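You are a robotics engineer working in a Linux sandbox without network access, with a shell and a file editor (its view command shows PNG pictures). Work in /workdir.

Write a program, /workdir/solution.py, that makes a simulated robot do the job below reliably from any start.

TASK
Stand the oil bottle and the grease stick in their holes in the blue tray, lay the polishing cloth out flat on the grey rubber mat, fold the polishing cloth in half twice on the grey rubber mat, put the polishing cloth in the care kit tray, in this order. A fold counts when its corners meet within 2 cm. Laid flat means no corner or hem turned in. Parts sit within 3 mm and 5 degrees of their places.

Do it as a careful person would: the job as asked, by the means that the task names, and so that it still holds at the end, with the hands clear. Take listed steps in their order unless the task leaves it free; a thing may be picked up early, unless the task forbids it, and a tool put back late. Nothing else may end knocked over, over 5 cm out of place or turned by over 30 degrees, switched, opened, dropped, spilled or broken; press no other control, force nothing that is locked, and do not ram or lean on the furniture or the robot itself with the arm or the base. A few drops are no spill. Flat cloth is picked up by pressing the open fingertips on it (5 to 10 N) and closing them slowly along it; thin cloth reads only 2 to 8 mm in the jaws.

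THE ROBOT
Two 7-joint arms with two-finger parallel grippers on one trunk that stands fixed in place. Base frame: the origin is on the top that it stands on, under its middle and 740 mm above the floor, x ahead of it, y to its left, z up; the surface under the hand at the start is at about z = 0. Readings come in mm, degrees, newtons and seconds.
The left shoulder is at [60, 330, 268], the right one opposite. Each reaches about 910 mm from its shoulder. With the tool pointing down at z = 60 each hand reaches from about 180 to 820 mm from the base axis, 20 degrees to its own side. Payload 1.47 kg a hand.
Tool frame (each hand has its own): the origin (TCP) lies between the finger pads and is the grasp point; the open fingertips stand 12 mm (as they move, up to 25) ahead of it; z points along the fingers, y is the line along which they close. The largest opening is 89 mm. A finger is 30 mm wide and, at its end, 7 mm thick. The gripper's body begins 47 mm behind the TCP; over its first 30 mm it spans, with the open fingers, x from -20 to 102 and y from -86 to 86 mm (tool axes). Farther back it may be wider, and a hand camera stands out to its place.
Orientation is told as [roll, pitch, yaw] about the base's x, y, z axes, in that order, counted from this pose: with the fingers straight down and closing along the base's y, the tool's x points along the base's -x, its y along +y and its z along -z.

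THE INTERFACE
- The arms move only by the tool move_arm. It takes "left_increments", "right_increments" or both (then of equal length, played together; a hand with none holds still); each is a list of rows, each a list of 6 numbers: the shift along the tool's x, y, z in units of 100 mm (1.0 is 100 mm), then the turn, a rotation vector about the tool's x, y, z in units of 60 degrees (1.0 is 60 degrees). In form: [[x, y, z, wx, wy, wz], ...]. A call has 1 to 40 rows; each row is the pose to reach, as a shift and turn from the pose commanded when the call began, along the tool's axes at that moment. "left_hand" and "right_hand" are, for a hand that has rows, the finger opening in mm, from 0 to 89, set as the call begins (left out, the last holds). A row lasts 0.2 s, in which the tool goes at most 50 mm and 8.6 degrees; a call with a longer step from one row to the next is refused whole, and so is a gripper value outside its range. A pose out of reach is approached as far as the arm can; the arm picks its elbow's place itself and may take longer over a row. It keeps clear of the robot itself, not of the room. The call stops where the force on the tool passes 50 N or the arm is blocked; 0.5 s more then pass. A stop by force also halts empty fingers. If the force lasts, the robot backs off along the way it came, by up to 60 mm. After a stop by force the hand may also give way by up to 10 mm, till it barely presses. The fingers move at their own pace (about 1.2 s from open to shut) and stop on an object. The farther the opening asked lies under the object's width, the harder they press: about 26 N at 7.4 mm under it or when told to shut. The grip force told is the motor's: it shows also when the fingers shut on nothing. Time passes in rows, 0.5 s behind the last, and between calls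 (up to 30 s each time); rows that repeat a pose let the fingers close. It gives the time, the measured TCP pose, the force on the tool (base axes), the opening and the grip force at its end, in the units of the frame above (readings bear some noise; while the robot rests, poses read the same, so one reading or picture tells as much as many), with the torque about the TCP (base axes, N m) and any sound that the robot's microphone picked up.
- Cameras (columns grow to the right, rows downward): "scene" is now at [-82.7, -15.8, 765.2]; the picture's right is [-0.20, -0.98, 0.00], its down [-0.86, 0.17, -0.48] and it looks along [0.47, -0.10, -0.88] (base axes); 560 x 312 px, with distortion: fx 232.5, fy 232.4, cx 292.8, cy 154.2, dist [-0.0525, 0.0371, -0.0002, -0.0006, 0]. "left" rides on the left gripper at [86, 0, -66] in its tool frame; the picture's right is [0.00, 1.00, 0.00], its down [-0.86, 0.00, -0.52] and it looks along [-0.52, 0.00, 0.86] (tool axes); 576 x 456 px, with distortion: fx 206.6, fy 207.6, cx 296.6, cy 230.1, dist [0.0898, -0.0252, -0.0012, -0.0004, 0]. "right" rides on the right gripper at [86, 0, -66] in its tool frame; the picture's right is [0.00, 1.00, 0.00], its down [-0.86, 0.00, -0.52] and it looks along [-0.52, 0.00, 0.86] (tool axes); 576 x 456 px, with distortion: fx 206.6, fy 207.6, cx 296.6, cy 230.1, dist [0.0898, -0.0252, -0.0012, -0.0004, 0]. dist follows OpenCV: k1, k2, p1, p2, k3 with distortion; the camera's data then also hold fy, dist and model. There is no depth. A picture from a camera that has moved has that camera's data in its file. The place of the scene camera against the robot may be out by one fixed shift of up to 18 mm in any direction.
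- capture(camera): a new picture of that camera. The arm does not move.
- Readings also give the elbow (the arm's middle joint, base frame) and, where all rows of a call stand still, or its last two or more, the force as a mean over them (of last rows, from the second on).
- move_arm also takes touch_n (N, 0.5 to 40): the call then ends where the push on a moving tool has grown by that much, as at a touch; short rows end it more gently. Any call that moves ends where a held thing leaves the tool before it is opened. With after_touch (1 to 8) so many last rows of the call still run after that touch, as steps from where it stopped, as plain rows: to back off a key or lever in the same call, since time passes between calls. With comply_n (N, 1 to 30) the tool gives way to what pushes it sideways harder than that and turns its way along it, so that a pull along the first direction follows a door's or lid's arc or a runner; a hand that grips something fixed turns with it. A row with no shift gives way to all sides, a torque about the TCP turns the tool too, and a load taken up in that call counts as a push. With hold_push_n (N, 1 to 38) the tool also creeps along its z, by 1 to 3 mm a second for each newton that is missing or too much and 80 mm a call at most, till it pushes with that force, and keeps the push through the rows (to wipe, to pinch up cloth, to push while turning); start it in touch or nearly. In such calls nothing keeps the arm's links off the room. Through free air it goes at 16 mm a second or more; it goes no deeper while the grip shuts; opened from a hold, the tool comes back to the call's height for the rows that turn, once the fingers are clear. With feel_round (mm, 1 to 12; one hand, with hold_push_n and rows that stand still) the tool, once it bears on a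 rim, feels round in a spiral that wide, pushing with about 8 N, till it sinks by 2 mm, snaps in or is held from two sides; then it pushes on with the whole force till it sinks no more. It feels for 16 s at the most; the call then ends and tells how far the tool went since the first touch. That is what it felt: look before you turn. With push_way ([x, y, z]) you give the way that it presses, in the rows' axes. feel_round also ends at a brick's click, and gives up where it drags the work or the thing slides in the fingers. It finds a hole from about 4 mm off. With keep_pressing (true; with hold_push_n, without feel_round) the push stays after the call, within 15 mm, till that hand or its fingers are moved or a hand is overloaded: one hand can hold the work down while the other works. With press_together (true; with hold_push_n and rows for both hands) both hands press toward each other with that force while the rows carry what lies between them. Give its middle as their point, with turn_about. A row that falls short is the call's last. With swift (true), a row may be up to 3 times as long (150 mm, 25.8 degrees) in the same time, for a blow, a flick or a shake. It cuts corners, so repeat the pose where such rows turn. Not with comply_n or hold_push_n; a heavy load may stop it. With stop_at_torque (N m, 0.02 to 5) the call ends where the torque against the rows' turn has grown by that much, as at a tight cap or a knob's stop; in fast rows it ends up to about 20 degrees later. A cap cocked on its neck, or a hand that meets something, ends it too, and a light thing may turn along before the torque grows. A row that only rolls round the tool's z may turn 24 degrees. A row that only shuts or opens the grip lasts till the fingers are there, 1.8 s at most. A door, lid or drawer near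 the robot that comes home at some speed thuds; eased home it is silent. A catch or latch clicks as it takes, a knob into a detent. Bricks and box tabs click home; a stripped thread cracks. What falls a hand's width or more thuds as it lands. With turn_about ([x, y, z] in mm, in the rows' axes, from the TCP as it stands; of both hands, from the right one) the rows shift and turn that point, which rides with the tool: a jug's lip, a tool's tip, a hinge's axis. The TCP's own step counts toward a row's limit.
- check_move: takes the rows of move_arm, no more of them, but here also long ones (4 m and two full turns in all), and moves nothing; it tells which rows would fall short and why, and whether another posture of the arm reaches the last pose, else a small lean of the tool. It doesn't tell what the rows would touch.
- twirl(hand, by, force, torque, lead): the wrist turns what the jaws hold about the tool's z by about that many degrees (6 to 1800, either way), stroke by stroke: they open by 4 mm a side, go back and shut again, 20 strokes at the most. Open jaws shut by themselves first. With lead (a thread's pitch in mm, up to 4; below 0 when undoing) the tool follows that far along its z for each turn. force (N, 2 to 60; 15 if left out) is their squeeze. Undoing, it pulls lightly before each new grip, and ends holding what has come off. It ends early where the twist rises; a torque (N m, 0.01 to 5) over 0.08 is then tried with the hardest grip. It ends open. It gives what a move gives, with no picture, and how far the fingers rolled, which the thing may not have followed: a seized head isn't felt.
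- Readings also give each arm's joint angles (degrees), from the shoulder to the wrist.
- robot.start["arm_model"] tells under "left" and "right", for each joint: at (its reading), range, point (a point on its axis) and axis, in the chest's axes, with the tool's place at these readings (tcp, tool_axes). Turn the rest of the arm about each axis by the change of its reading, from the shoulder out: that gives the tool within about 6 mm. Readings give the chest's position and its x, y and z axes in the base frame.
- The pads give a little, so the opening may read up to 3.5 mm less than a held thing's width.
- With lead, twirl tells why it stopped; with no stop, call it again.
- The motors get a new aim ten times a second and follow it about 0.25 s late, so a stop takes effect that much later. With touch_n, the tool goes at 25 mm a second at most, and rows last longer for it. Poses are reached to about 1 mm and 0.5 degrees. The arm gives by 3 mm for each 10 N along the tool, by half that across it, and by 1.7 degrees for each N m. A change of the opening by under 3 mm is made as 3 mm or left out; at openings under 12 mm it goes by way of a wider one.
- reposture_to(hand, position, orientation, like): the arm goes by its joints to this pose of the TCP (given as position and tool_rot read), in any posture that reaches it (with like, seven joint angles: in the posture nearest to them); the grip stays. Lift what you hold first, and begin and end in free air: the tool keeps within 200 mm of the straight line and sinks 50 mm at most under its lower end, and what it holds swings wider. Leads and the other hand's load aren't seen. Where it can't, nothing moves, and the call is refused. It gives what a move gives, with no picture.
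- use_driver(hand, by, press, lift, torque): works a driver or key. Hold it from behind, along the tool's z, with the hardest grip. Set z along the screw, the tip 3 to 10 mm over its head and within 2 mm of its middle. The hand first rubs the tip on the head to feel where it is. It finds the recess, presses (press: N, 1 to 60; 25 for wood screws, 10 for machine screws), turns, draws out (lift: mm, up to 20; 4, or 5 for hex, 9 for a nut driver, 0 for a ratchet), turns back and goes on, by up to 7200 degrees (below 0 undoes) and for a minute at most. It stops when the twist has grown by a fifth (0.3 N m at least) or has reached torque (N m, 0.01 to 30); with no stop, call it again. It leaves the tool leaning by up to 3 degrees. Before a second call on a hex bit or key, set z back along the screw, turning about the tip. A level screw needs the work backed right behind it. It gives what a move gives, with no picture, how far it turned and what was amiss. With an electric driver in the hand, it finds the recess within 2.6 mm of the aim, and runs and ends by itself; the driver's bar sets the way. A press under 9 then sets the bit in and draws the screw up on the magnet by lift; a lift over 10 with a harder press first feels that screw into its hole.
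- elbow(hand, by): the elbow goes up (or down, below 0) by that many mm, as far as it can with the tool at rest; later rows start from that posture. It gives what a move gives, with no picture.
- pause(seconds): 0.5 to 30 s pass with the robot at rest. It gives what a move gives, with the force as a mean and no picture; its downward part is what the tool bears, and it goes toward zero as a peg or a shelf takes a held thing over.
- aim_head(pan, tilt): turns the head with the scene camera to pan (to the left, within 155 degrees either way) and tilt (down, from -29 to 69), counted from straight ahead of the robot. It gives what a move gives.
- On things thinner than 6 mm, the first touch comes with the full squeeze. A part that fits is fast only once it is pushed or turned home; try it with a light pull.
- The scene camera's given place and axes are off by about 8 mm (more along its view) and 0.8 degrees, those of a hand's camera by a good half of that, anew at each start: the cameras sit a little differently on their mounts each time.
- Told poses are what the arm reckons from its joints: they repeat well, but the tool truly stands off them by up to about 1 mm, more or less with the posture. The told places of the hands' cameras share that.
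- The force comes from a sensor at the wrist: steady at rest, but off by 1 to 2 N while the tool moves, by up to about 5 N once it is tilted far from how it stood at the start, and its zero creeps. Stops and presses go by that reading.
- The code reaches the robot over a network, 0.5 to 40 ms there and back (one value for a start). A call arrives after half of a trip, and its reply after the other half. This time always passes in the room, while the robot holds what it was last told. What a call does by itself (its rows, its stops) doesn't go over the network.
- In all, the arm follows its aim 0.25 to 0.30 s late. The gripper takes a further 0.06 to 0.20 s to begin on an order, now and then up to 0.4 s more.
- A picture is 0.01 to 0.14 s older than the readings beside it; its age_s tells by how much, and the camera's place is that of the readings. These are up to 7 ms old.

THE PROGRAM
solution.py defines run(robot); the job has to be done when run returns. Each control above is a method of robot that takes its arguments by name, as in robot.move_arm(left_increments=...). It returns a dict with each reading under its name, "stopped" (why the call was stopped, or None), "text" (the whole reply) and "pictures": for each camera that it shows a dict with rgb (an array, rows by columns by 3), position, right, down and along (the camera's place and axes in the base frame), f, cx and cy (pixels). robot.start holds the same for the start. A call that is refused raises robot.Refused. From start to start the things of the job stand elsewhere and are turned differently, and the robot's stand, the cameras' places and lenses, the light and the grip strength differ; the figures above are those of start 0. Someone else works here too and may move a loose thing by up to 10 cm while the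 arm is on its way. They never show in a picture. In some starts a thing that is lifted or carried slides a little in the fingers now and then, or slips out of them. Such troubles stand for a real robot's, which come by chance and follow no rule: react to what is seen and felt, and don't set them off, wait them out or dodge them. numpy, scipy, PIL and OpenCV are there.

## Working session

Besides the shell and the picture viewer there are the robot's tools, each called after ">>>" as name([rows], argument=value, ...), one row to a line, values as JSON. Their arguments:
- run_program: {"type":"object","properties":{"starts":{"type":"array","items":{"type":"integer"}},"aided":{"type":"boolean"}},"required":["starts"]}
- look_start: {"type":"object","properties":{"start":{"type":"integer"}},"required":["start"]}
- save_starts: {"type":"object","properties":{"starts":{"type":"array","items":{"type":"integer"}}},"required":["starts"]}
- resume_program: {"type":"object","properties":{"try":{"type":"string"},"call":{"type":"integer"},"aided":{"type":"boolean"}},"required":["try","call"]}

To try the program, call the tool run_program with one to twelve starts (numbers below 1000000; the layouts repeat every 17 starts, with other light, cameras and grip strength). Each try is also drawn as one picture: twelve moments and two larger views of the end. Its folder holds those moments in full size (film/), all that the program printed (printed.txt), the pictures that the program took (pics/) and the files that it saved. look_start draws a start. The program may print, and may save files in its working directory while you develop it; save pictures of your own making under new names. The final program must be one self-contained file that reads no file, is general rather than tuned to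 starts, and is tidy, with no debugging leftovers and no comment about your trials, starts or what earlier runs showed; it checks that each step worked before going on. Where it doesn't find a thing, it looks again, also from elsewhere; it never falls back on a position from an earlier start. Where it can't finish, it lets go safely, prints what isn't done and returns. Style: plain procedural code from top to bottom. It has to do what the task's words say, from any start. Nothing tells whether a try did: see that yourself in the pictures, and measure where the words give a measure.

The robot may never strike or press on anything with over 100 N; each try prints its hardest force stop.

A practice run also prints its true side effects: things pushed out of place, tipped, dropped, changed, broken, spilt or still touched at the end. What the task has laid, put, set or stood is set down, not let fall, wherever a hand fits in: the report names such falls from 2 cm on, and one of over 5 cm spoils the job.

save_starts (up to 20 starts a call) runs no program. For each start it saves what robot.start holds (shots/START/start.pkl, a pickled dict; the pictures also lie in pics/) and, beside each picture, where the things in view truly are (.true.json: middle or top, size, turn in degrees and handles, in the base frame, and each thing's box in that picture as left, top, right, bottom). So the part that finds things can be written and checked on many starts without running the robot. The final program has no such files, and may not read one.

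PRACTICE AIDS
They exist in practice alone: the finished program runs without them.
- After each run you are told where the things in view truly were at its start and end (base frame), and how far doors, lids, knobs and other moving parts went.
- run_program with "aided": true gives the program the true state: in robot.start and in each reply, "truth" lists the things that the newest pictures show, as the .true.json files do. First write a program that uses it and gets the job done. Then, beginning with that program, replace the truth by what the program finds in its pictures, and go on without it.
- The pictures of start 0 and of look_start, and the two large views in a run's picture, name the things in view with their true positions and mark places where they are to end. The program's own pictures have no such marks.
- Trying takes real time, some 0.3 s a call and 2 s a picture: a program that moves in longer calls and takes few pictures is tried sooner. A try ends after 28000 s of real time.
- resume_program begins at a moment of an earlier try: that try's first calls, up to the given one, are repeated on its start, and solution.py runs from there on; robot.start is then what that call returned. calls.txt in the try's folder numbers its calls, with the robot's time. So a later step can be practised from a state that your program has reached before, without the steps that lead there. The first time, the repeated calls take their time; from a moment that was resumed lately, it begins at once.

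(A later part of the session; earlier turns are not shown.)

```bash
cd /workdir; cat src/p2_parts.py; cat dev/ed.py; cat tmp/t4.py
```

```text
# ---------------------------------------------------------------- carrying the bottle and the stick

def things_around(name):
    """What a hand with this part has to keep clear of, as rows of x, y, height and radius."""
    things = [(*G["shoulder"][hand][:2], 400, 70) for hand in HANDS]
    for other, part in PARTS.items():
        if other in G["stowed"]:
            things.append((*G["stowed"][other], HOLE_FLOOR + part["height"], part["width"] / 2))
        elif other != name:
            quality, foot, _ = sightings(G["survey"], other)[0]
            things += [(*foot[:2], part["height"], part["width"] / 2)] if quality > 0.6 else []
    outline = cloth_outline(G["survey"], (350, 50), 550, 10, 3)
    return np.array(things + ([] if outline is None else [(*point, 35, 0) for point in outline[::15]]))


def crowding(points, things, room):
    """By how much each point comes nearer than room to the nearest thing."""
    return np.maximum(room + things[:, 3] - length(points[..., None, :2] - things[:, :2]), 0).max(-1)


def holding_pose(hand, grasp, foot, axis=UP):
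    """The hand's pose on a part. It pitches about the line along which the fingers close."""
    hold = foot + grasp["height"] * axis
    turned, pitch = (grasp["turned"], grasp["pitch"]) if axis[2] else (grasp["turned lying"], grasp["pitch"] - 90)
    R = tool(azimuth(hand, hold) + SIDE[hand] * turned) @ turn((0, pitch, 0))
    return hold - grasp["depth"] * R[:, 2], R


def plan_grasp(hand, name, foot, axis, goal, things):
    """The cost and the make of the best grasp that takes a part from where it is to stand at goal."""
    def cost(grasp):
        total = abs(grasp["pitch"]) / 2 + abs(grasp["turned"] - 150) / 30
        total += 5 * max(abs(grasp.get("turned lying", 180) - 180) - 165, 0)
        for p, R in (holding_pose(hand, grasp, foot, axis), holding_pose(hand, grasp, goal)):
            points = (p + GRIPPER @ R.T)[:, None]
            inside = np.minimum(things[:, 3] - length(points[..., :2] - things[:, :2]), things[:, 2] - points[..., 2])
            total += 5 * overreach(hand, p, R) + 2 * max(inside.max() + 22, 0)
        return total

    if axis[2]:
        grasps = [{"pitch": pitch, "turned": turned, "depth": 12,
                   "height": TRAY_Z + way(abs(pitch)) @ (TIP - 12, 15)}
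                  for pitch in range(-32, 33, 8) for turned in range(45, 316, 15)]
    else:
        grasps = [{"pitch": 75, "turned": 180, "depth": 31 - PARTS[name]["width"] / 2, "height": 43,
                   "turned lying": wrist_turn(hand, foot + 43 * axis, bearing(axis) + 180)}]
    best = min(grasps, key=cost)
    return cost(best), best


def plan_route(start, end, things):
    """Places every 20 mm or so of a way over the table, straight or with one bend, that has room to spare."""
    bends = grid((start + end) / 2, 210, 30).reshape(-1, 1, 2)
    count = int(length(end - start) / 50) + 4
    steps = np.arange(1, count + 1)[:, None] / count
    routes = np.concatenate([start + steps * (bends - start), bends + steps * (end - bends)], 1)
    table = (colour(G["survey"], "green", at(routes, 0)) > 0.5) | (ground_height(routes) > 0)
    cost = length(bends[:, 0] - start) + length(bends[:, 0] - end)
    tight = crowding(routes, things, 55)
    return routes[np.argmin(cost * (1 + (~table).mean(1)) + 20 * tight.max(1) + 20 * tight.mean(1))]


def take_part(hand, name, foot, axis, goal, things):
    """Look at a part from just above it until it stays put, then grip it. Gives the grasp and where it was."""
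    part = PARTS[name]
    for _ in range(4):
        grasp = plan_grasp(hand, name, foot, axis, goal, things)[1]
        p, R = holding_pose(hand, grasp, foot, axis)
        travel({hand: (p + HOVER * UP, R)}, grip=part["width"] + 24)
        picture = capture(hand)
        quality, seen_foot, seen_axis = sightings(picture, name, foot[:2], 150)[0]
        least = 0.8
        if quality < least and axis[2]:
            quality, seen = fit_upright(picture, name, foot)
            seen_foot, seen_axis, least = at(seen, foot[2]), UP, 0.6
        if quality < least:
            raise RuntimeError("the %s is no longer where it was" % name)
        settled = length(seen_foot - foot) < 12 and length(seen_axis - axis) < 0.12
        foot, axis = seen_foot, seen_axis
        if settled:
            break
    else:
        raise RuntimeError("the %s was not seen twice in one place" % name)
    p, R = holding_pose(hand, grasp, foot, axis)
    move({hand: [(p + HOVER * UP, R)]})
    if move({hand: [(p, R)]}, step=5, touch_n=5) and pose_of(hand)[0][2] > p[2] + 4:
        raise RuntimeError("the fingers touched something beside the %s" % name)
    stay([hand], grip=part["width"] - 9)
    G["holding"][hand] = part["width"] - 6
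    check_hold()
    return grasp, foot, axis


def carry(hand, grasp, axis, places, height):
    move({hand: [holding_pose(hand, grasp, at(place, height), axis) for place in places]}, step=25)


def set_down(hand, name, grasp, foot):
    if not move({hand: [holding_pose(hand, grasp, foot - 8 * UP)]}, step=4, touch_n=3):
        raise RuntimeError("the %s did not come to stand" % name)
    open_and_rise(hand, name)


def open_and_rise(hand, name):
    release([hand], PARTS[name]["width"] + 20)
    move({hand: [shifted(hand, HOVER * UP)]}, step=30)


def relay_part(name, foot, axis, things):
    """Stand a part on the mat, where the left hand can take it."""
    spots = grid(G["mat"][0], 160, 40).reshape(-1, 2)
    spot = at(min(spots[beyond_mat(spots) < -60], key=lambda spot: (
        sum(strain(hand, at(spot, 30)) for hand in HANDS) + crowding(spot, things, 120)
        + length(spot - foot[:2]) / 10 + max(length(spot - G["shoulder"]["left"][:2]) - 560, 0))), MAT_Z)
    hand = min(HANDS, key=lambda hand: plan_grasp(hand, name, foot, axis, spot, things)[0] - SIDE[hand] * foot[1] / 10)
    grasp, foot, axis = take_part(hand, name, foot, axis, spot, things)
    route = [foot[:2], *plan_route(foot[:2], spot[:2], things)]
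    over_tray = G["tray"] and beyond_tray(route).min() < 40
    carry(hand, grasp, axis, route, OVER_TRAY + 12 if over_tray else max(foot[2], MAT_Z) + LOW)
    if not axis[2]:
        move({hand: [shifted(hand, 30 * UP), holding_pose(hand, grasp, spot + 18 * UP)]})
    set_down(hand, name, grasp, spot)
    return spot


def held_offset(name, grasp, picture):
    """Where the part in the left hand is seen, against where the grasp would have it."""
    p, R = pose_of("left")
    foot = p + grasp["depth"] * R[:, 2] - grasp["height"] * UP
    quality, seen = fit_upright(picture, name, foot)
    if quality < 0.8 or length(seen - foot[:2]) > 6:
        raise RuntimeError("the %s has slid in the fingers" % name)
    return seen - foot[:2]


def seat_part(name, grasp):
    """With the part held beside its hole: look at both, and lower the one into the other."""
    picture = capture("left")
    contrast, hole = fit_hole(picture, hole_of(name), PARTS[name]["hole"], 12)
    if contrast < 0.4:
        raise RuntimeError("the hole for the %s was not seen" % name)
    p, R = holding_pose("left", grasp, at(hole - held_offset(name, grasp, picture), HOLE_FLOOR))
    move({"left": [(p + (OVER_TRAY - HOLE_FLOOR) * UP, R)]}, step=20, rest=1)
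    move({"left": [(p - 5 * UP, R)]}, step=3, touch_n=4)
    for feel in ({}, {"feel_round": 6}):
        if pose_of("left")[0][2] > p[2] + 6:
            stay(["left"], 8, hold_push_n=10, push_way=(R.T @ -UP).tolist(), **feel)
    check_hold()
    if pose_of("left")[0][2] > p[2] + 10:
        raise RuntimeError("the %s did not go into its hole" % name)


def insert_part(name, foot, things):
    grasp, foot, _ = take_part("left", name, foot, UP, at(hole_of(name), HOLE_FLOOR), things)
    beside = hole_of(name) + 50 * way(azimuth("left", hole_of(name)) + grasp["turned"])
    route = np.r_[[foot[:2]], plan_route(foot[:2], beside, things)]
    gate = max(np.argmax(np.r_[beyond_tray(route[:-1]), 0] < 45) - 1, 0)
    carry("left", grasp, UP, route[:gate + 1], foot[2] + LOW)
    try:
        carry("left", grasp, UP, route[[gate]], OVER_TRAY)
        held_offset(name, grasp, capture("left"))
        carry("left", grasp, UP, route[gate:], OVER_TRAY)
        seat_part(name, grasp)
    except RuntimeError:
        check_hold()
        here = pose_of("left")[0][:2]
        if length(here - route[gate]) > 20:
            move({"left": [(at(here, OVER_TRAY + 70), pose_of("left")[1])]}, step=15)
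            carry("left", grasp, UP, route[gate:length(route - here).argmin() + 1][::-1], OVER_TRAY + 12)
        set_down("left", name, grasp, at(route[gate], 0))
        raise
    open_and_rise("left", name)


def stands_in_hole(name, picture):
    quality, seen = fit_upright(picture, name, at(hole_of(name), HOLE_FLOOR), STRIP_Z - HOLE_FLOOR)
    on_top = fit_upright(picture, name, at(seen + 15 * unit(picture["place"][:2] - seen), STRIP_Z))[0]
    return quality > max(on_top, 0.7) and length(seen - hole_of(name)) < 12


def stow_part(name):
    if G["tray"]:
        find_tray()
    if not (G["tray"] and stands_in_hole(name, G["tray picture"]) and stands_in_hole(name, look_aslant("left", hole_of(name)))):
        foot, axis = find_part(name)
        things = things_around(name)
        if not axis[2] or foot[1] < -150 or strain("left", foot + 30 * UP) > 20:
            foot = relay_part(name, foot, axis, things)
        find_tray()
        insert_part(name, foot, things)
        if not stands_in_hole(name, capture("left")):
            raise RuntimeError("the %s is not seen standing in its hole" % name)
    G["stowed"][name] = hole_of(name)
def sub(f,a,b):
    f='/workdir/src/'+f if not f.startswith('/') else f
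    s=open(f).read(); assert s.count(a)==1,(f,a,s.count(a)); open(f,'w').write(s.replace(a,b))
def cut(f,a,b,new):
    f='/workdir/src/'+f
    s=open(f).read(); i=s.index(a); j=s.index(b,i) if b else len(s); open(f,'w').write(s[:i]+new+s[j:])
exec(open('/workdir/dev/mock.py').read())
for f in 'ABC':
    Mock(f); G['folds']=None; G['cloth']=None; M.update(cloth=rect(np.array([200,-150]),10,220,200),taut=[350,350]+[280]*20); M['verbose']=False
    T=time.time()
    flatten(); print(corners_of(find_cloth()[1]), time.time()-T)
    lay_again(*plan_relay(*find_cloth()))
    M["cloth"]=rect(*G["mat"],318,333); pull_out(); M["cloth"]=rect(*G["mat"],333,333); fold(1); fold(2); even_out(); print(time.time()-T); stow_cloth(); let_go()
```

```bash
cd /workdir; ls runs | tail -30; grep -il "force stop\|stopped" runs/090*/printed.txt runs/089*/printed.txt; ls runs/090_start58 | head -20; grep -n -i "stopp" runs/090_start58/calls.txt | head -20; grep -n "Trouble" runs/090*/printed.txt runs/089*/printed.txt | cut -c1-220
```

```text
088_start126
088_start127
088_start128
088_start129
088_start130
088_start131
089_start37
089_start38
089_start39
089_start40
089_start41
089_start42
089_start43
089_start44
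089_start45
089_start49
089_start50
089_start52
090_start53
090_start54
090_start55
090_start56
090_start57
090_start58
090_start59
090_start60
090_start61
090_start62
090_start63
090_start71
calls.txt
film
film.png
log.txt
pics
printed.txt
solution.py
v001_s_survey-find_mat-worked.pkl
v002_r_find_mat-worked.pkl
v003_r_find_mat-worked.pkl
v004_r_find_mat-worked.pkl
v005_l_find_mat-worked.pkl
v006_l_find_mat-worked.pkl
v007_l_find_mat-worked.pkl
v008_s_survey-find_tray-worked.pkl
v009_l_find_tray-worked.pkl
v010_s_survey-find_cloth-pull_out.pkl
v011_r_look_at_cloth-find_cloth-pull_.pkl
v012_l_pinch_edge-shake_out-flatten-s.pkl
v013_r_look_at_cloth-pinch_tip-shake_.pkl
```

```bash
cd /workdir; cat src/p1_sight.py
```

```text
# ---------------------------------------------------------------- pictures

def camera_frame(picture, mount):
    axes = picture["told_axes"]
    return picture["told_place"] + axes @ mount[:3], axes @ turn(mount[3:])


def prepared(shot, camera):
    """A picture with its camera's mount and colour cast corrected."""
    picture = dict(shot, camera=camera, told_place=np.array(shot["position"], float),
                   told_axes=np.c_[shot["right"], shot["down"], shot["along"]])
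    picture["place"], picture["axes"] = camera_frame(picture, G["mount"][camera])
    picture["rgb"] = shot["rgb"].astype(np.float32) * G["gain"][camera].astype(np.float32)
    k1, k2, _, _, k3 = shot["dist"]
    r2 = np.arange(1, 6, 0.05)
    picture["widest"] = r2[np.argmax(np.r_[1 + 3 * k1 * r2 + 5 * k2 * r2 ** 2 + 7 * k3 * r2 ** 3, 0][1:] < 0.2)]
    return picture


def capture(camera):
    return prepared(G["robot"].capture(camera=camera)["pictures"][camera], camera)


def project(picture, points):
    x, y, z = np.moveaxis((points - picture["place"]) @ picture["axes"], -1, 0)
    x, y = x / np.maximum(z, 1e-3), y / np.maximum(z, 1e-3)
    k1, k2, p1, p2, k3 = picture["dist"]
    seen = x * x + y * y < picture["widest"]
    r2 = np.minimum(x * x + y * y, picture["widest"])
    radial = 1 + r2 * (k1 + r2 * (k2 + r2 * k3))
    column = picture["f"] * (x * radial + 2 * p1 * x * y + p2 * (r2 + 2 * x * x)) + picture["cx"]
    row = picture["fy"] * (y * radial + p1 * (r2 + 2 * y * y) + 2 * p2 * x * y) + picture["cy"]
    return np.where(seen, [row, column], -1e4)


def ramp(value, low, high):
    return np.clip((value - low) / (high - low), 0, 1)


def layer(picture, name):
    """How much each pixel has of a colour, 0 to 1, or its plain brightness."""
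    if name not in picture:
        r, g, b = np.moveaxis(cv2.GaussianBlur(picture["rgb"], (0, 0), 0.6), -1, 0)
        total = r + g + b + 30
        plain = ramp((np.maximum(np.maximum(r, g), b) - np.minimum(np.minimum(r, g), b)) / total, 0.11, 0.07)
        picture.update(
            seen=np.ones_like(r), light=(r + g + b) / 3, redness=r,
            green=ramp((g - r) / total, 0.07, 0.12) * ramp((b - g) / total, 0.06, 0.03),
            grey=plain * ramp(g, 65, 85) * ramp(g, 215, 185),
            white=plain * ramp(g, 80, 120),
            black=ramp(g - r, 22, 12) * ramp(b - r, 25, 15) * ramp(np.maximum(r, g), 115, 85),
            red=ramp((r - g) / total, 0.12, 0.34),
            yellow=ramp((g - b) / total, 0.06, 0.19) * ramp((r - g) / total, 0.24, 0.17) * ramp(r - g, -12, 2),
            blue=ramp((b - r) / total, 0.25, 0.33) * ramp((g - r) / total, 0.10, 0.15) * ramp(b - g, 5, 20),
            sky=ramp((b - g) / total, 0.02, 0.06) * ramp(b, 55, 90)
            * ramp((b - r) / total, 0.06, 0.10) * ramp((b - r) / total, 0.33, 0.26))
    return picture[name]


def colour(picture, name, points):
    return map_coordinates(layer(picture, name), project(picture, points), order=1)


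def grid(middle, half, cell):
    steps = np.arange(-half, half + cell / 2, cell)
    return np.stack(np.meshgrid(middle[0] + steps, middle[1] + steps, indexing="ij"), -1)


def look_down(hand, target, height, turned=None):
    """Take a picture with the hand's camera from above a place."""
    if turned is None:
        now = yaw_and_lean(hand, *pose_of(hand))[0]
        turned = np.clip(wrist_turn(hand, target, now), 30, 330)
        turned = min(turned + np.arange(-180, 181, 30), key=lambda t: abs(t - turned) / 30 + 99 * (not 30 <= t <= 330)
                     + view_cost(hand, target, height, azimuth(hand, target) + SIDE[hand] * t))
    yaw = azimuth(hand, target) + SIDE[hand] * turned
    travel({hand: tip_pose(hand, view_tip(target, height, yaw), yaw)}, grip=89, exact=False)
    return capture(hand)


def view_tip(target, height, yaw):
    return at(target[:2] + (70 - 0.4 * height) * way(yaw), height)


def view_cost(hand, target, height, yaw):
    tip = view_tip(target, height, yaw)
    hindrance = sum(max(260 - length(tip[:2] - 50 * way(yaw) - pose_of(h)[0][:2]), 0) for h in G["holding"])
    return strain(hand, tip) / 3 + yaw_cost(hand, [tip], [yaw]) + hindrance / 5


def survey():
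    travel({})
    G["survey"] = capture("scene")
    return G["survey"]


def search_pictures(hands, first=None):
    """Pictures for a search: where the thing was last, from the head, then from all over the table."""
    if first is not None:
        yield look_down(min(hands, key=lambda hand: strain(hand, at(first, 280))), first, 280)
    yield survey()
    for angle, hand in itertools.product((-10, -45, 30), hands):
        yield look_down(hand, G["shoulder"][hand][:2] + 400 * way(SIDE[hand] * angle), 300)
    yield look_down("left", G["shoulder"]["left"][:2] + 620 * way(-5), 280)


def best_rectangle(picture, middle, half, z, size, bands, cell, angles):
    """The rectangle that best shows each colour in its band, which is counted outward from the edge."""
    ground = grid(middle, half, cell)
    maps = [colour(picture, name, at(ground, z)).astype(np.float32) for name, _, _ in bands]
    stamp = grid((0, 0), cell * np.ceil((length(size) / 2 + 30) / cell), cell)
    best = (-1, None, None)
    for angle in angles:
        outside = (np.abs(local(stamp, (0, 0), angle)) - np.divide(size, 2)).max(-1)
        score = 0
        for image, (_, inner, outer) in zip(maps, bands):
            band = ramp(outside, inner - cell / 2, inner + cell / 2) * ramp(outside, outer + cell / 2, outer - cell / 2)
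            score += cv2.filter2D(image, -1, np.float32(band / band.sum()), borderType=cv2.BORDER_CONSTANT)
        if score.max() / len(bands) > best[0]:
            best = (score.max() / len(bands), ground.reshape(-1, 2)[score.argmax()], float(angle))
    return best


# ---------------------------------------------------------------- the mat, and the cameras' mounts

def rough_mat(picture, middle, half):
    bands = [("grey", -400, -6), ("grey", -22, -6), ("green", 4, 16)]
    return best_rectangle(picture, middle, half, MAT_Z, MAT_SIZE, bands, 5, range(0, 180, 2))


def mat_edges(picture, middle, angle):
    """Sight lines, in camera axes, to points on the mat's edges, and the side each belongs to."""
    across = np.arange(-18, 18.1, 0.25)
    points, sides = [], []
    for side in range(4):
        out, along = way(angle + 90 * side), way(angle + 90 * side + 90)
        for s in np.linspace(-0.46, 0.46, 40) * MAT_SIZE[1 - side % 2]:
            line = at(middle + s * along + np.outer(MAT_SIZE[side % 2] / 2 + across, out), MAT_Z)
            pixels = project(picture, line).T
            pixel = np.clip(36 / max(length(pixels[-1] - pixels[0]), 1e-3) / 0.25, 2, 14)
            slope = gaussian_filter1d(colour(picture, "redness", line), 0.7 * pixel, order=1)
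            k = int(np.argmin(slope))
            inside, outside = k - int(3 * pixel), k + int(3 * pixel)
            if inside < 0 or outside >= len(line) or colour(picture, "seen", line).min() < 1:
                continue
            if colour(picture, "grey", line[[inside]]) > 0.8 and colour(picture, "green", line[[outside]]) > 0.8:
                points.append(line[k])
                sides.append(side)
    return unit((np.reshape(points, (-1, 3)) - picture["place"]) @ picture["axes"]), np.array(sides, int)


def fit_mat(pictures, middle, angle):
    """Fit the mat's place and the cameras' mounts together to the edges in several pictures."""
    cameras = sorted({picture["camera"] for picture in pictures})

    def mount(x, camera):
        return x[3 + 6 * cameras.index(camera):][:6]

    def misses(x):
        out = [mount(x, camera) / np.repeat([25, 1.5] if camera == "scene" else [6, 0.7], 3) for camera in cameras]
        for picture, (rays, sides) in zip(pictures, edges):
            place, axes = camera_frame(picture, mount(x, picture["camera"]))
            rays = rays @ axes.T
            distance = (MAT_Z - place[2]) / rays[:, 2]
            hit = place[:2] + distance[:, None] * rays[:, :2]
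            off = ((hit - x[:2]) * way(x[2] + 90 * sides).T).sum(1) - np.take(MAT_SIZE, sides % 2) / 2
            out.append(off * -rays[:, 2] * picture["f"] / distance / 0.5)
        return np.concatenate(out)

    x = np.r_[middle, angle, np.concatenate([G["mount"][camera] for camera in cameras])]
    for _ in range(3):
        for picture in pictures:
            picture["place"], picture["axes"] = camera_frame(picture, mount(x, picture["camera"]))
        edges = [mat_edges(picture, x[:2], x[2]) for picture in pictures]
        x = least_squares(misses, x, loss="soft_l1").x
    if sum(len(sides) for _, sides in edges) < 50 * len(cameras) or np.median(np.abs(misses(x))) > 1:
        raise RuntimeError("the mat's edges were not seen well")
    G["mount"].update({camera: mount(x, camera) for camera in cameras})
    G["mat"] = (x[:2], x[2])


def balance(picture, middle):
    """Take the mat's grey as the camera's measure of colour."""
    spots = at(grid(middle, 150, 15).reshape(-1, 2), MAT_Z)
    pixels = project(picture, spots[colour(picture, "grey", spots) > 0.8]).round().astype(int)
    if pixels.shape[1] > 20:
        G["gain"][picture["camera"]] *= np.array([130, 135, 140]) / np.median(picture["rgb"][tuple(pixels)], 0)


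def find_mat():
    for first in search_pictures(HANDS):
        score, first_middle, angle = rough_mat(first, (400, 100), 650)
        if score > 0.62:
            break
    else:
        raise RuntimeError("the mat was not found")
    pictures, middle = [], first_middle
    for hand in ("right", "left"):
        pictures.append(look_down(hand, middle, 310, 130))
        _, middle, angle = rough_mat(pictures[-1], middle, 330)
        balance(pictures[-1], middle)
        corners = [middle + a * 150 * way(angle) + b * 130 * way(angle + 90) for a in (-1, 1) for b in (-1, 1)]
        corners.sort(key=lambda corner: abs(length(corner - G["shoulder"][hand][:2]) - 460))
        pictures += [look_down(hand, corners[0], 210, 40), look_down(hand, corners[1], 130, 220)]
    if first["camera"] == "scene":
        balance(first, first_middle)
        G["mount"]["scene"][:3] += first["told_axes"].T @ at(middle - first_middle, 0)
        pictures.append(first)
    fit_mat(pictures, middle, angle)


# ---------------------------------------------------------------- the tray

def fit_hole(picture, near, radius, reach):
    """The best round rim of this radius near a place, dark inside: its contrast and its middle."""
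    spokes = way(np.arange(0, 360, 7.5)).T
    for half, cell in ((reach, 1.5), (1.5, 0.25)):
        middles = grid(near, half, cell).reshape(-1, 1, 2)
        inner, outer = (colour(picture, "light", at(middles + r * spokes, STRIP_Z)) for r in (radius - 1.2, radius + 2))
        contrast = np.sqrt(np.clip((outer - inner) / (outer + 5), 0, 0.6)).mean(1)
        contrast *= colour(picture, "black", at(middles + (radius + 3) * spokes, STRIP_Z)).mean(1) > 0.6
        near = middles[contrast.argmax(), 0]
    return contrast.max(), near


def fit_tray(picture, near):
    """The tray's middle and the direction from its hole strip to its bay, or None."""
    bands = [("blue", -5, 0), ("green", 4, 14)]
    _, middle, angle = best_rectangle(picture, near, 330, TRAY_Z, TRAY_SIZE, bands, 4, range(0, 180, 3))
    score, middle, angle = best_rectangle(picture, middle, 210, TRAY_Z, TRAY_SIZE, bands, 1.5, angle + np.arange(-3, 3.1))
    strip = grid((0, 0), 20, 5).reshape(-1, 2) * (1, 5)
    ends = [at(middle - (STRIP_OFFSET + strip[:, :1]) * way(a) + strip[:, 1:] * way(a + 90), STRIP_Z)
            for a in (angle + 90, angle - 90)]
    dark = [colour(picture, "black", end).mean() for end in ends]
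    return (middle, angle + (90, -90)[np.argmax(dark)]) if score > 0.5 and max(dark) > 0.25 else None


def tell_holes(picture, middle, angle):
    """Which end of the strip has which part's hole, told by their sizes, or None."""
    def contrasts(ends):
        return [fit_hole(picture, middle - STRIP_OFFSET * way(angle) + end * HOLE_OFFSET * way(angle + 90),
                         part["hole"], 9)[0] for end, part in zip(ends, PARTS.values())]
    ends = max(((1, -1), (-1, 1)), key=lambda ends: sum(contrasts(ends)))
    return dict(zip(PARTS, ends)) if min(contrasts(ends)) > 0.3 else None


def find_tray():
    bands = [("blue", -400, -5), ("green", 8, 25)]
    for picture in search_pictures(["left"], G["tray"] and G["tray"][0]):
        score, near, _ = best_rectangle(picture, G["shoulder"]["left"][:2] + (250, 0), 620, TRAY_Z / 2, TRAY_SIZE,
                                        bands, 6, range(0, 180, 6))
        if score > 0.45:
            if picture["camera"] == "scene" or length(picture["place"][:2] - near) > 200:
                picture = look_down("left", near, 280)
            tray = fit_tray(picture, near)
            G["hole end"] = G["hole end"] or tray and tell_holes(picture, *tray)
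            if tray and G["hole end"]:
                G["tray"], G["tray picture"] = tray, picture
                G["stowed"] = {name: hole_of(name) for name in G["stowed"]}
                return
    raise RuntimeError("the tray was not found")


def hole_of(name):
    middle, angle = G["tray"]
    return middle - STRIP_OFFSET * way(angle) + G["hole end"][name] * HOLE_OFFSET * way(angle + 90)


# ---------------------------------------------------------------- finding the bottle and the stick

def ground_height(points):
    height = np.where(beyond_mat(points) < 0, MAT_Z, 0.0)
    if G["tray"]:
        on_strip = local(points, *G["tray"])[..., 0] < -STRIP_OFFSET + 30
        height = np.where(beyond_tray(points) < 0, np.where(on_strip, STRIP_Z, TRAY_FLOOR), height)
    return height


def part_match(picture, part, foot, axis, lowest=0):
    """Draw the part over the picture: how well its colours agree, and how much table shows round it."""
    across = unit(np.cross(axis, (0.1, 0.2, 1.0)))
    spokes = way(np.arange(0, 360, 15)).T @ [across, np.cross(axis, across)]
    level = (picture["place"] - foot) @ axis
    rings = sorted((ring for ring in part["outline"] if ring[2] > lowest), key=lambda ring: -abs(ring[0] + ring[2] - 2 * level))
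    hulls = project(picture, np.array([np.r_[foot + max(z0, lowest) * axis + r0 * spokes, foot + z1 * axis + r1 * spokes]
                                       for z0, r0, z1, r1, _ in rings])).transpose(1, 2, 0)
    low, high = np.floor(hulls.min((0, 1))).astype(int), np.ceil(hulls.max((0, 1))).astype(int)
    margin = 3 + (high - low).min() // 4
    if (low < -margin).any() or (high >= np.add(picture["rgb"].shape[:2], margin)).any() or (high - low).max() > 330:
        return 0, 0
    low, high = np.maximum(low - margin, 0), np.minimum(high + margin, picture["rgb"].shape[:2])
    box = np.s_[low[0]:high[0], low[1]:high[1]]
    drawing = np.zeros((*(3 * (high - low)), 3), np.uint8)
    for hull, ring in zip(hulls, rings):
        corners = np.int32(((hull - low)[:, ::-1] * 3 + 1) * 16)
        cv2.fillConvexPoly(drawing, cv2.convexHull(corners), [255 * (c == ring[4]) for c in part["colours"]], shift=4)
    drawing = cv2.GaussianBlur(cv2.resize(drawing, tuple((high - low)[::-1]), interpolation=cv2.INTER_AREA) / 255, (0, 0), 0.7)
    whole = drawing.sum(-1)
    around = (1 - whole) / (1 - whole).sum()
    agreement = []
    for k, name in enumerate(part["colours"]):
        drawn, shown = drawing[..., k], layer(picture, name)[box]
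        if name in ("white", "black"):
            # These two count outside the drawing only where the ground has little of them.
            shown = shown * np.maximum(np.minimum(2 * whole, 1), 1 - 4 * (shown * around).sum())
        slack = 0.02 * whole.sum() + 4
        agreement.append((2 * (drawn * shown).sum() + slack) / ((drawn ** 2).sum() + (shown ** 2).sum() + slack))
    table = np.max([layer(picture, name)[box] for name in ("green", "grey", "blue")], 0)
    return np.prod(agreement) ** (1 / len(agreement)), (table * around).sum()


def part_pose(part, x):
    """A foot and an axis: of a part standing at x, y, or lying there toward a third number's bearing."""
    if len(x) == 2:
        return at(x, ground_height(x)), UP
    axis = at(way(x[2]), 0)
    return at(x[:2], ground_height(x[:2]) + part["width"] / 2) - part["key height"] * axis, axis


def climb(quality, x):
    """The best quality near a first guess, and where it is."""
    simplex = np.vstack([x, x + np.diag([3, 3, 8][:len(x)])])
    result = minimize(lambda x: -quality(x), x, method="Nelder-Mead",
                      options=dict(initial_simplex=simplex, xatol=0.1, fatol=0.01))
    return -result.fun, result.x


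def fit_upright(picture, name, foot, lowest=0):
    """An upright part whose foot is at a known height: its quality of match and its place."""
    return climb(lambda x: part_match(picture, PARTS[name], at(x, foot[2]), UP, lowest)[0], foot[:2])


def sightings(picture, name, near=(400, 50), reach=700):
    """What may be the part, standing or lying, best first: each its quality of match, foot and axis."""
    part = PARTS[name]
    spots = grid(near, reach, 3)
    reachable = (spots[..., 0] > 30) & (np.minimum(*(length(spots - G["shoulder"][hand][:2]) for hand in HANDS)) < 820)
    found = []
    for lying in (False, True):
        height = part["width"] / 2 if lying else part["key height"]
        mask = reachable & (colour(picture, part["colours"][0], at(spots, ground_height(spots) + height)) > 0.5)
        _, _, stats, middles = cv2.connectedComponentsWithStats(np.uint8(mask))
        for middle in middles[(stats[:, 4] > 8) & (stats[:, 4] < 700)]:
            spot = spots[0, 0] + 3 * middle[::-1]
            tries = [np.r_[spot, angle] for angle in range(0, 360, 20)] if lying else [spot]
            x = max(tries, key=lambda x: part_match(picture, part, *part_pose(part, x))[0])
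            agreement, table = part_match(picture, part, *part_pose(part, x))
            if agreement > 0.3 and table > 0.3:
                quality, x = climb(lambda x: part_match(picture, part, *part_pose(part, x))[0] - 0.03 * lying, x)
                # The tray's blue floor dulls the match.
                found.append((quality + 0.08 * (ground_height(x[:2]) == TRAY_FLOOR), *part_pose(part, x)))
    return sorted(found, key=lambda sighting: -sighting[0]) + [(0, None, None)]


def nearer_hand(place):
    return min(HANDS, key=lambda hand: strain(hand, at(place, 100)) + length(place[:2] - G["shoulder"][hand][:2]) / 10)


def look_aslant(hand, place):
    """A picture that shows the side of what stands at a place. From above, a black cap looks like a hole."""
    return look_down(hand, place[:2] + 100 * way(azimuth(hand, place) - SIDE[hand] * 30), 190, 150)


def find_part(name):
    """A part's foot and axis. What is not seen plainly gets a closer look."""
    looked_at = []
    for picture in search_pictures(("right", "left")):
        for quality, foot, axis in sightings(picture, name)[:3]:
            if 0.45 < quality < 0.88 and all(length(foot - place) > 60 for place in looked_at):
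                looked_at.append(foot)
                quality, foot, axis = sightings(look_aslant(nearer_hand(foot), foot), name, foot[:2], 130)[0]
            if quality >= 0.86:
                return foot, axis
    raise RuntimeError("the %s was not found" % name)


# ---------------------------------------------------------------- the cloth's outline

def cloth_outline(picture, near, half, z=MAT_Z + 1, cell=1.0):
    """The edge of the largest yellow patch, anticlockwise, with a point to each mm."""
    ground = grid(near, half, cell)
    yellow = cv2.GaussianBlur(colour(picture, "yellow", at(ground, z)), (0, 0), 0.8) > 0.5
    contours = cv2.findContours(np.uint8(yellow), cv2.RETR_EXTERNAL, cv2.CHAIN_APPROX_NONE)[0]
    contour = max(contours, key=cv2.contourArea, default=None)
    if contour is None or cv2.contourArea(contour) * cell ** 2 < 4000:
        return None
    points = ground[0, 0] + cell * contour[:, 0, ::-1]
    points = gaussian_filter1d(points[::1 if area(points) > 0 else -1], 1.5, axis=0, mode="wrap")
    run = np.r_[0, np.cumsum(length(np.roll(points, -1, 0) - points))]
    return np.stack([np.interp(np.arange(0, run[-1]), run, np.r_[x, x[0]]) for x in points.T], 1)


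def area(outline):
    x, y = outline.T
    return (x @ np.roll(y, -1) - y @ np.roll(x, -1)) / 2


def box_of(outline):
    """The corners, anticlockwise, of the smallest rectangle round an outline."""
    box = cv2.boxPoints(cv2.minAreaRect(np.float32(outline))).astype(float)
    return box[::1 if area(box) > 0 else -1]


def inward_of(outline, reach=12):
    along = unit(np.roll(outline, -reach, 0) - np.roll(outline, reach, 0))
    return along[:, ::-1] * (-1, 1)


def bends(outline):
    """How sharply the outline turns at each point; above zero at a tip."""
    before, after = outline - np.roll(outline, 30, 0), np.roll(outline, -30, 0) - outline
    return gaussian_filter1d(wrap(bearing(after.T) - bearing(before.T)), 2, mode="wrap")


def tips_of(picture, outline):
    """The outline's tips that are in plain view, in order. A tip's fault is how unlike a flat corner it looks."""
    outside = at(outline - 7 * inward_of(outline, 4), MAT_Z)
    free = sum(colour(picture, name, outside) for name in ("green", "grey"))
    bend = bends(outline)
    tips = []
    for k in np.flatnonzero((bend > 35) & (bend == maximum_filter1d(bend, 41, mode="wrap"))):
        runs = [(k + sign * np.arange(10, 60)) % len(outline) for sign in (1, -1)]
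        if min(free[run].mean() for run in runs) > 0.5:
            (_, along_a), (_, along_b) = lines = [line_through(outline[run]) for run in runs]
            blunt = length(meeting(*lines) - outline[k])
            tips.append({"index": k, "place": meeting(*lines) if blunt < 15 else outline[k], "inward": unit(along_a + along_b),
                         "fault": blunt + 2 * max(waviness(outline[run]) for run in runs) + 20 * abs(along_a @ along_b)})
    return tips


def line_through(points):
    along = np.linalg.svd(points - points.mean(0), full_matrices=False)[2][0]
    return points.mean(0), along * np.sign(along @ (points[-1] - points[0]))


def meeting(first, second):
    (a, along_a), (b, along_b) = first, second
    return a + np.linalg.lstsq(np.c_[along_a, -along_b], b - a, rcond=None)[0][0] * along_a


def waviness(points):
    middle, along = line_through(points)
    return np.abs(local(points, middle, bearing(along))[:, 1]).max()


def sides_of(corners):
    return length(np.roll(corners, -1, 0) - corners)


def corners_of(outline):
    """Where the four straight sides of an outline meet, whatever its own corners do; None if it has no such sides."""
    box = box_of(outline)
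    if area(outline) < 0.85 * area(box):
        return None
    runs = []
    for a, b in zip(box, np.roll(box, -1, 0)):
        along, depth = local(outline, a, bearing(b - a)).T
        runs.append(outline[(np.abs(along / length(b - a) - 0.5) < 0.36) & (depth < 50)])
    if min(map(len, runs)) < 50 or max(map(waviness, runs)) > 9:
        return None
    return np.array([meeting(line_through(runs[k - 1]), line_through(runs[k])) for k in range(4)])


def corner_seen(picture, corner, inward):
    """Where the hems at a corner would meet, and by how much the cloth differs from a flat corner there."""
    outline, axes = cloth_outline(picture, corner, 140), bearing(inward) - 45
    points = local(np.empty((0, 2)) if outline is None else outline, corner, axes)
    hems = [points[(np.abs(points[:, 1 - k] - 58) < 16) & (np.abs(points[:, k]) < 22), k] for k in (0, 1)]
    if min(map(len, hems)) < 20:
        raise RuntimeError("the cloth is no longer where it was")
    offset = np.array([np.median(hem) for hem in hems])
    near = points[length(points - offset) < 70] - offset
    depth, aside = local(near, (0, 0), 45).T
    blunt = np.ptp(aside[depth < depth.min() + 6]) - 14
    fault = max(length(near[depth.argmin()]), blunt, np.abs(near[near.max(1) < 42].min(1)).max(initial=0))
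    return corner + offset @ [way(axes), way(axes + 90)], fault


def tip_near(picture, guess, inward, reach):
    """The cloth's tip nearest to a guess that points much the same way, or None."""
    outline = cloth_outline(picture, guess, reach + 110)
    tips = [] if outline is None else tips_of(picture, outline)
    places = [tip["place"] for tip in tips if length(tip["place"] - guess) < reach and tip["inward"] @ inward > 0.4]
    return min(places, key=lambda place: length(place - guess), default=None)


def look_at_cloth(hand, near, height=320):
    picture = look_down(hand, near, height)
    return picture, cloth_outline(picture, near, 420)


def find_cloth():
    """A picture from above the cloth's middle, and its outline there."""
    rough = (cloth_outline(picture, (380, 50), 650, 10, 3) for picture in search_pictures(HANDS))
    for near in itertools.chain([G["cloth"]], (None if o is None else box_of(o).mean(0) for o in rough)):
        for _ in range(0 if near is None else 3):
            picture, outline = look_at_cloth(nearer_hand(near), near)
            if outline is None:
                break
            G["cloth"] = box_of(outline).mean(0)
            if length(G["cloth"] - near) < 40:
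                return picture, outline
            near = G["cloth"]
    raise RuntimeError("the cloth was not found")
```

```bash
cd /workdir; grep -n -i "force\b.*passed\|stopped\|touch" runs/090_start58/log.txt | head -20 | cut -c1-420; echo; head -5 runs/090_start58/log.txt | cut -c1-400; echo; grep -h -i "trouble" runs/090*/log.txt runs/089*/log.txt runs/090*/printed.txt | cut -c1-260 | head -50
```

```text
62:  94.4 move_arm<carry_hem | l [399.6 153.7 365.1] [  0   0 172] F[ 0 -4  0] g4.7/10 | r [ 399.8 -153.4  364.8] [   0    0 -162] F[0 4 0] g2.9/6 stopped in row 9 (left hand): the force on the tool changed by as much as was asked; the c C [[401,-153,370],[397,18,111],[417,152,339],[474,108,287]] top 386 open 0.26
87:  126.9 move_arm<carry_hem | l [400.5 130.2 364.8] [  0   0 133] F[0 0 0] g2.3/4 | r [ 399.5 -130.7  364.7] [   0    0 -120] F[0 0 0] g2.1/5 stopped in row 6 (right hand): the force on the tool changed by as much as was asked; the  C [[397,-134,365],[399,132,341],[369,146,34],[379,-4,63]] top 365 open 0.12
93:  132.6 move_arm<carry_hem | l [400.1 135.  365. ] [  0   0 135] F[ 0 -2  0] g2.3/4 | r [ 399.7 -135.1  365.7] [   0    0 -135] F[0 2 0] g2.1/6 stopped in row 7 (right hand): the force on the tool changed by as much as was asked; the  C [[397,-138,366],[399,137,341],[356,142,35],[398,-5,73]] top 366 open 0.13
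144:  189.0 move_arm<carry_hem | l [401.  149.6 365.5] [  0   0 132] F[0 0 0] g0.5/0 | r [ 399.5 -150.   366.3] [   0    0 -138] F[0 0 0] g2.9/8 stopped in row 5 (left hand): the held thing left the tool; the commanded pose is now the  C [[400,-322,129],[402,-148,342],[471,-252,65],[367,-124,15]] top 354 open 0.16
215:  290.9 move_arm<carry_hem | l [400.  179.5 365.3] [ 0  0 18] F[ 0 -3  0] g2.9/28 | r [ 400.1 -179.6  365.1] [   0    0 -170] F[0 3 0] g3.1/27 stopped in row 11 (right hand): the force on the tool changed by as much as was asked; the C [[405,31,182],[397,-181,359],[356,-2,147],[366,207,321]] top 364 open 0.29
233:  313.0 move_arm<close_on | r [ 293.9 -193.1   25.7] [  -4    0 -162] F[ 0 -2  4] g2.9/7 stopped in row 2 (right hand): the force on the tool passed its limit at 50 N (the reading C [[442,-4,4],[297,-192,19],[431,-45,12],[252,153,1]] top 48 open 0.43
234:# STOP stopped in row 2 (right hand): the force on the tool passed its limit at 50 N (the readings are from after the stop); th [33.4, -11.4, 6.8, 163.0, 2.3, 28.3, -124.5] [17.1, -10.0, 14.5, 169.0, 18.5, 21.2, -3.5]
240:  321.7 move_arm<carry_hem | l [400.2 189.4 364.6] [ 0  0 17] F[ 0 -3  0] g2.9/28 | r [ 399.8 -188.   365.9] [   0    0 -163] F[0 3 0] g2.9/6 stopped in row 11 (right hand): the force on the tool changed by as much as was asked; the C [[428,44,181],[403,-188,359],[356,3,154],[363,213,318]] top 362 open 0.38
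264:  354.5 move_arm<carry_hem | l [400.  146.1 365.9] [  0   0 131] F[ 0 -2  0] g2.1/28 | r [ 399.3 -146.3  363.8] [   0    0 -132] F[0 2 0] g2.9/7 stopped in row 8 (left hand): the force on the tool changed by as much as was asked; the c C [[401,146,341],[402,-144,358],[374,-166,55],[396,158,50]] top 360 open 0.18
270:  359.8 move_arm<carry_hem | l [400.1 145.7 365.3] [  0   0 135] F[ 0 -2  0] g2.1/28 | r [ 399.5 -146.4  365.5] [   0    0 -135] F[0 2 0] g2.9/7 stopped in row 6 (left hand): the force on the tool changed by as much as was asked; the c C [[400,146,341],[403,-144,359],[382,-169,57],[404,153,50]] top 362 open 0.18

  3.0 move_arm<travel | l [404.  490.6 299.6] [ 0  0 85] F[0 0 0] g88.9/0 | r [ 404.  -490.9  300.3] [  0   0 -85] F[0 0 0] g88.9/0  
  PIC v001_s_survey-find_mat-worked
  7.7 move_arm<travel | r [472.3  39.1 333.6] [  0   0 -92] F[0 0 0] g88.9/0  
  PIC v002_r_find_mat-worked
  10.8 move_arm<travel | r [ 466.1 -188.4  234.4] [  0   0 -22] F[0 0 0] g88.9/0  

Trouble: the fingertips met nothing to press on
Trouble: the left hand lost its hold
Trouble: the left hand lost its hold
Trouble: the arm was stopped: stopped in row 2 (left hand): the arm was blocked (hand on the robot's body); the commanded pose is now the measured one
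Trouble: the right hand fell short of its aim
Trouble: the left hand lost its hold
Trouble: no corner of the cloth was seen
Trouble: the cloth does not lie as it should
Trouble: redo
Trouble: the right hand lost its hold
Trouble: the cloth does not lie as it should
Trouble: the fingertips met nothing to press on
Trouble: the right hand lost its hold
Trouble: the left hand lost its hold
Trouble: the fingertips met nothing to press on
Trouble: the right hand lost its hold
Trouble: the left hand lost its hold
Trouble: the left hand fell short of its aim
Trouble: redo
Trouble: the left hand fell short of its aim
Trouble: the cloth does not lie as it should
Trouble: the left hand lost its hold
Trouble: the left hand lost its hold
Trouble: redo
Trouble: the cloth does not lie as it should
Trouble: redo
Trouble: redo
Trouble: the left hand fell short of its aim
Trouble: the left hand fell short of its aim
Trouble: redo
Trouble: the left hand fell short of its aim
Trouble: the right hand lost its hold
Trouble: the left hand lost its hold
Trouble: the cloth is no longer where it was
Trouble: redo
Trouble: redo
Trouble: redo
```

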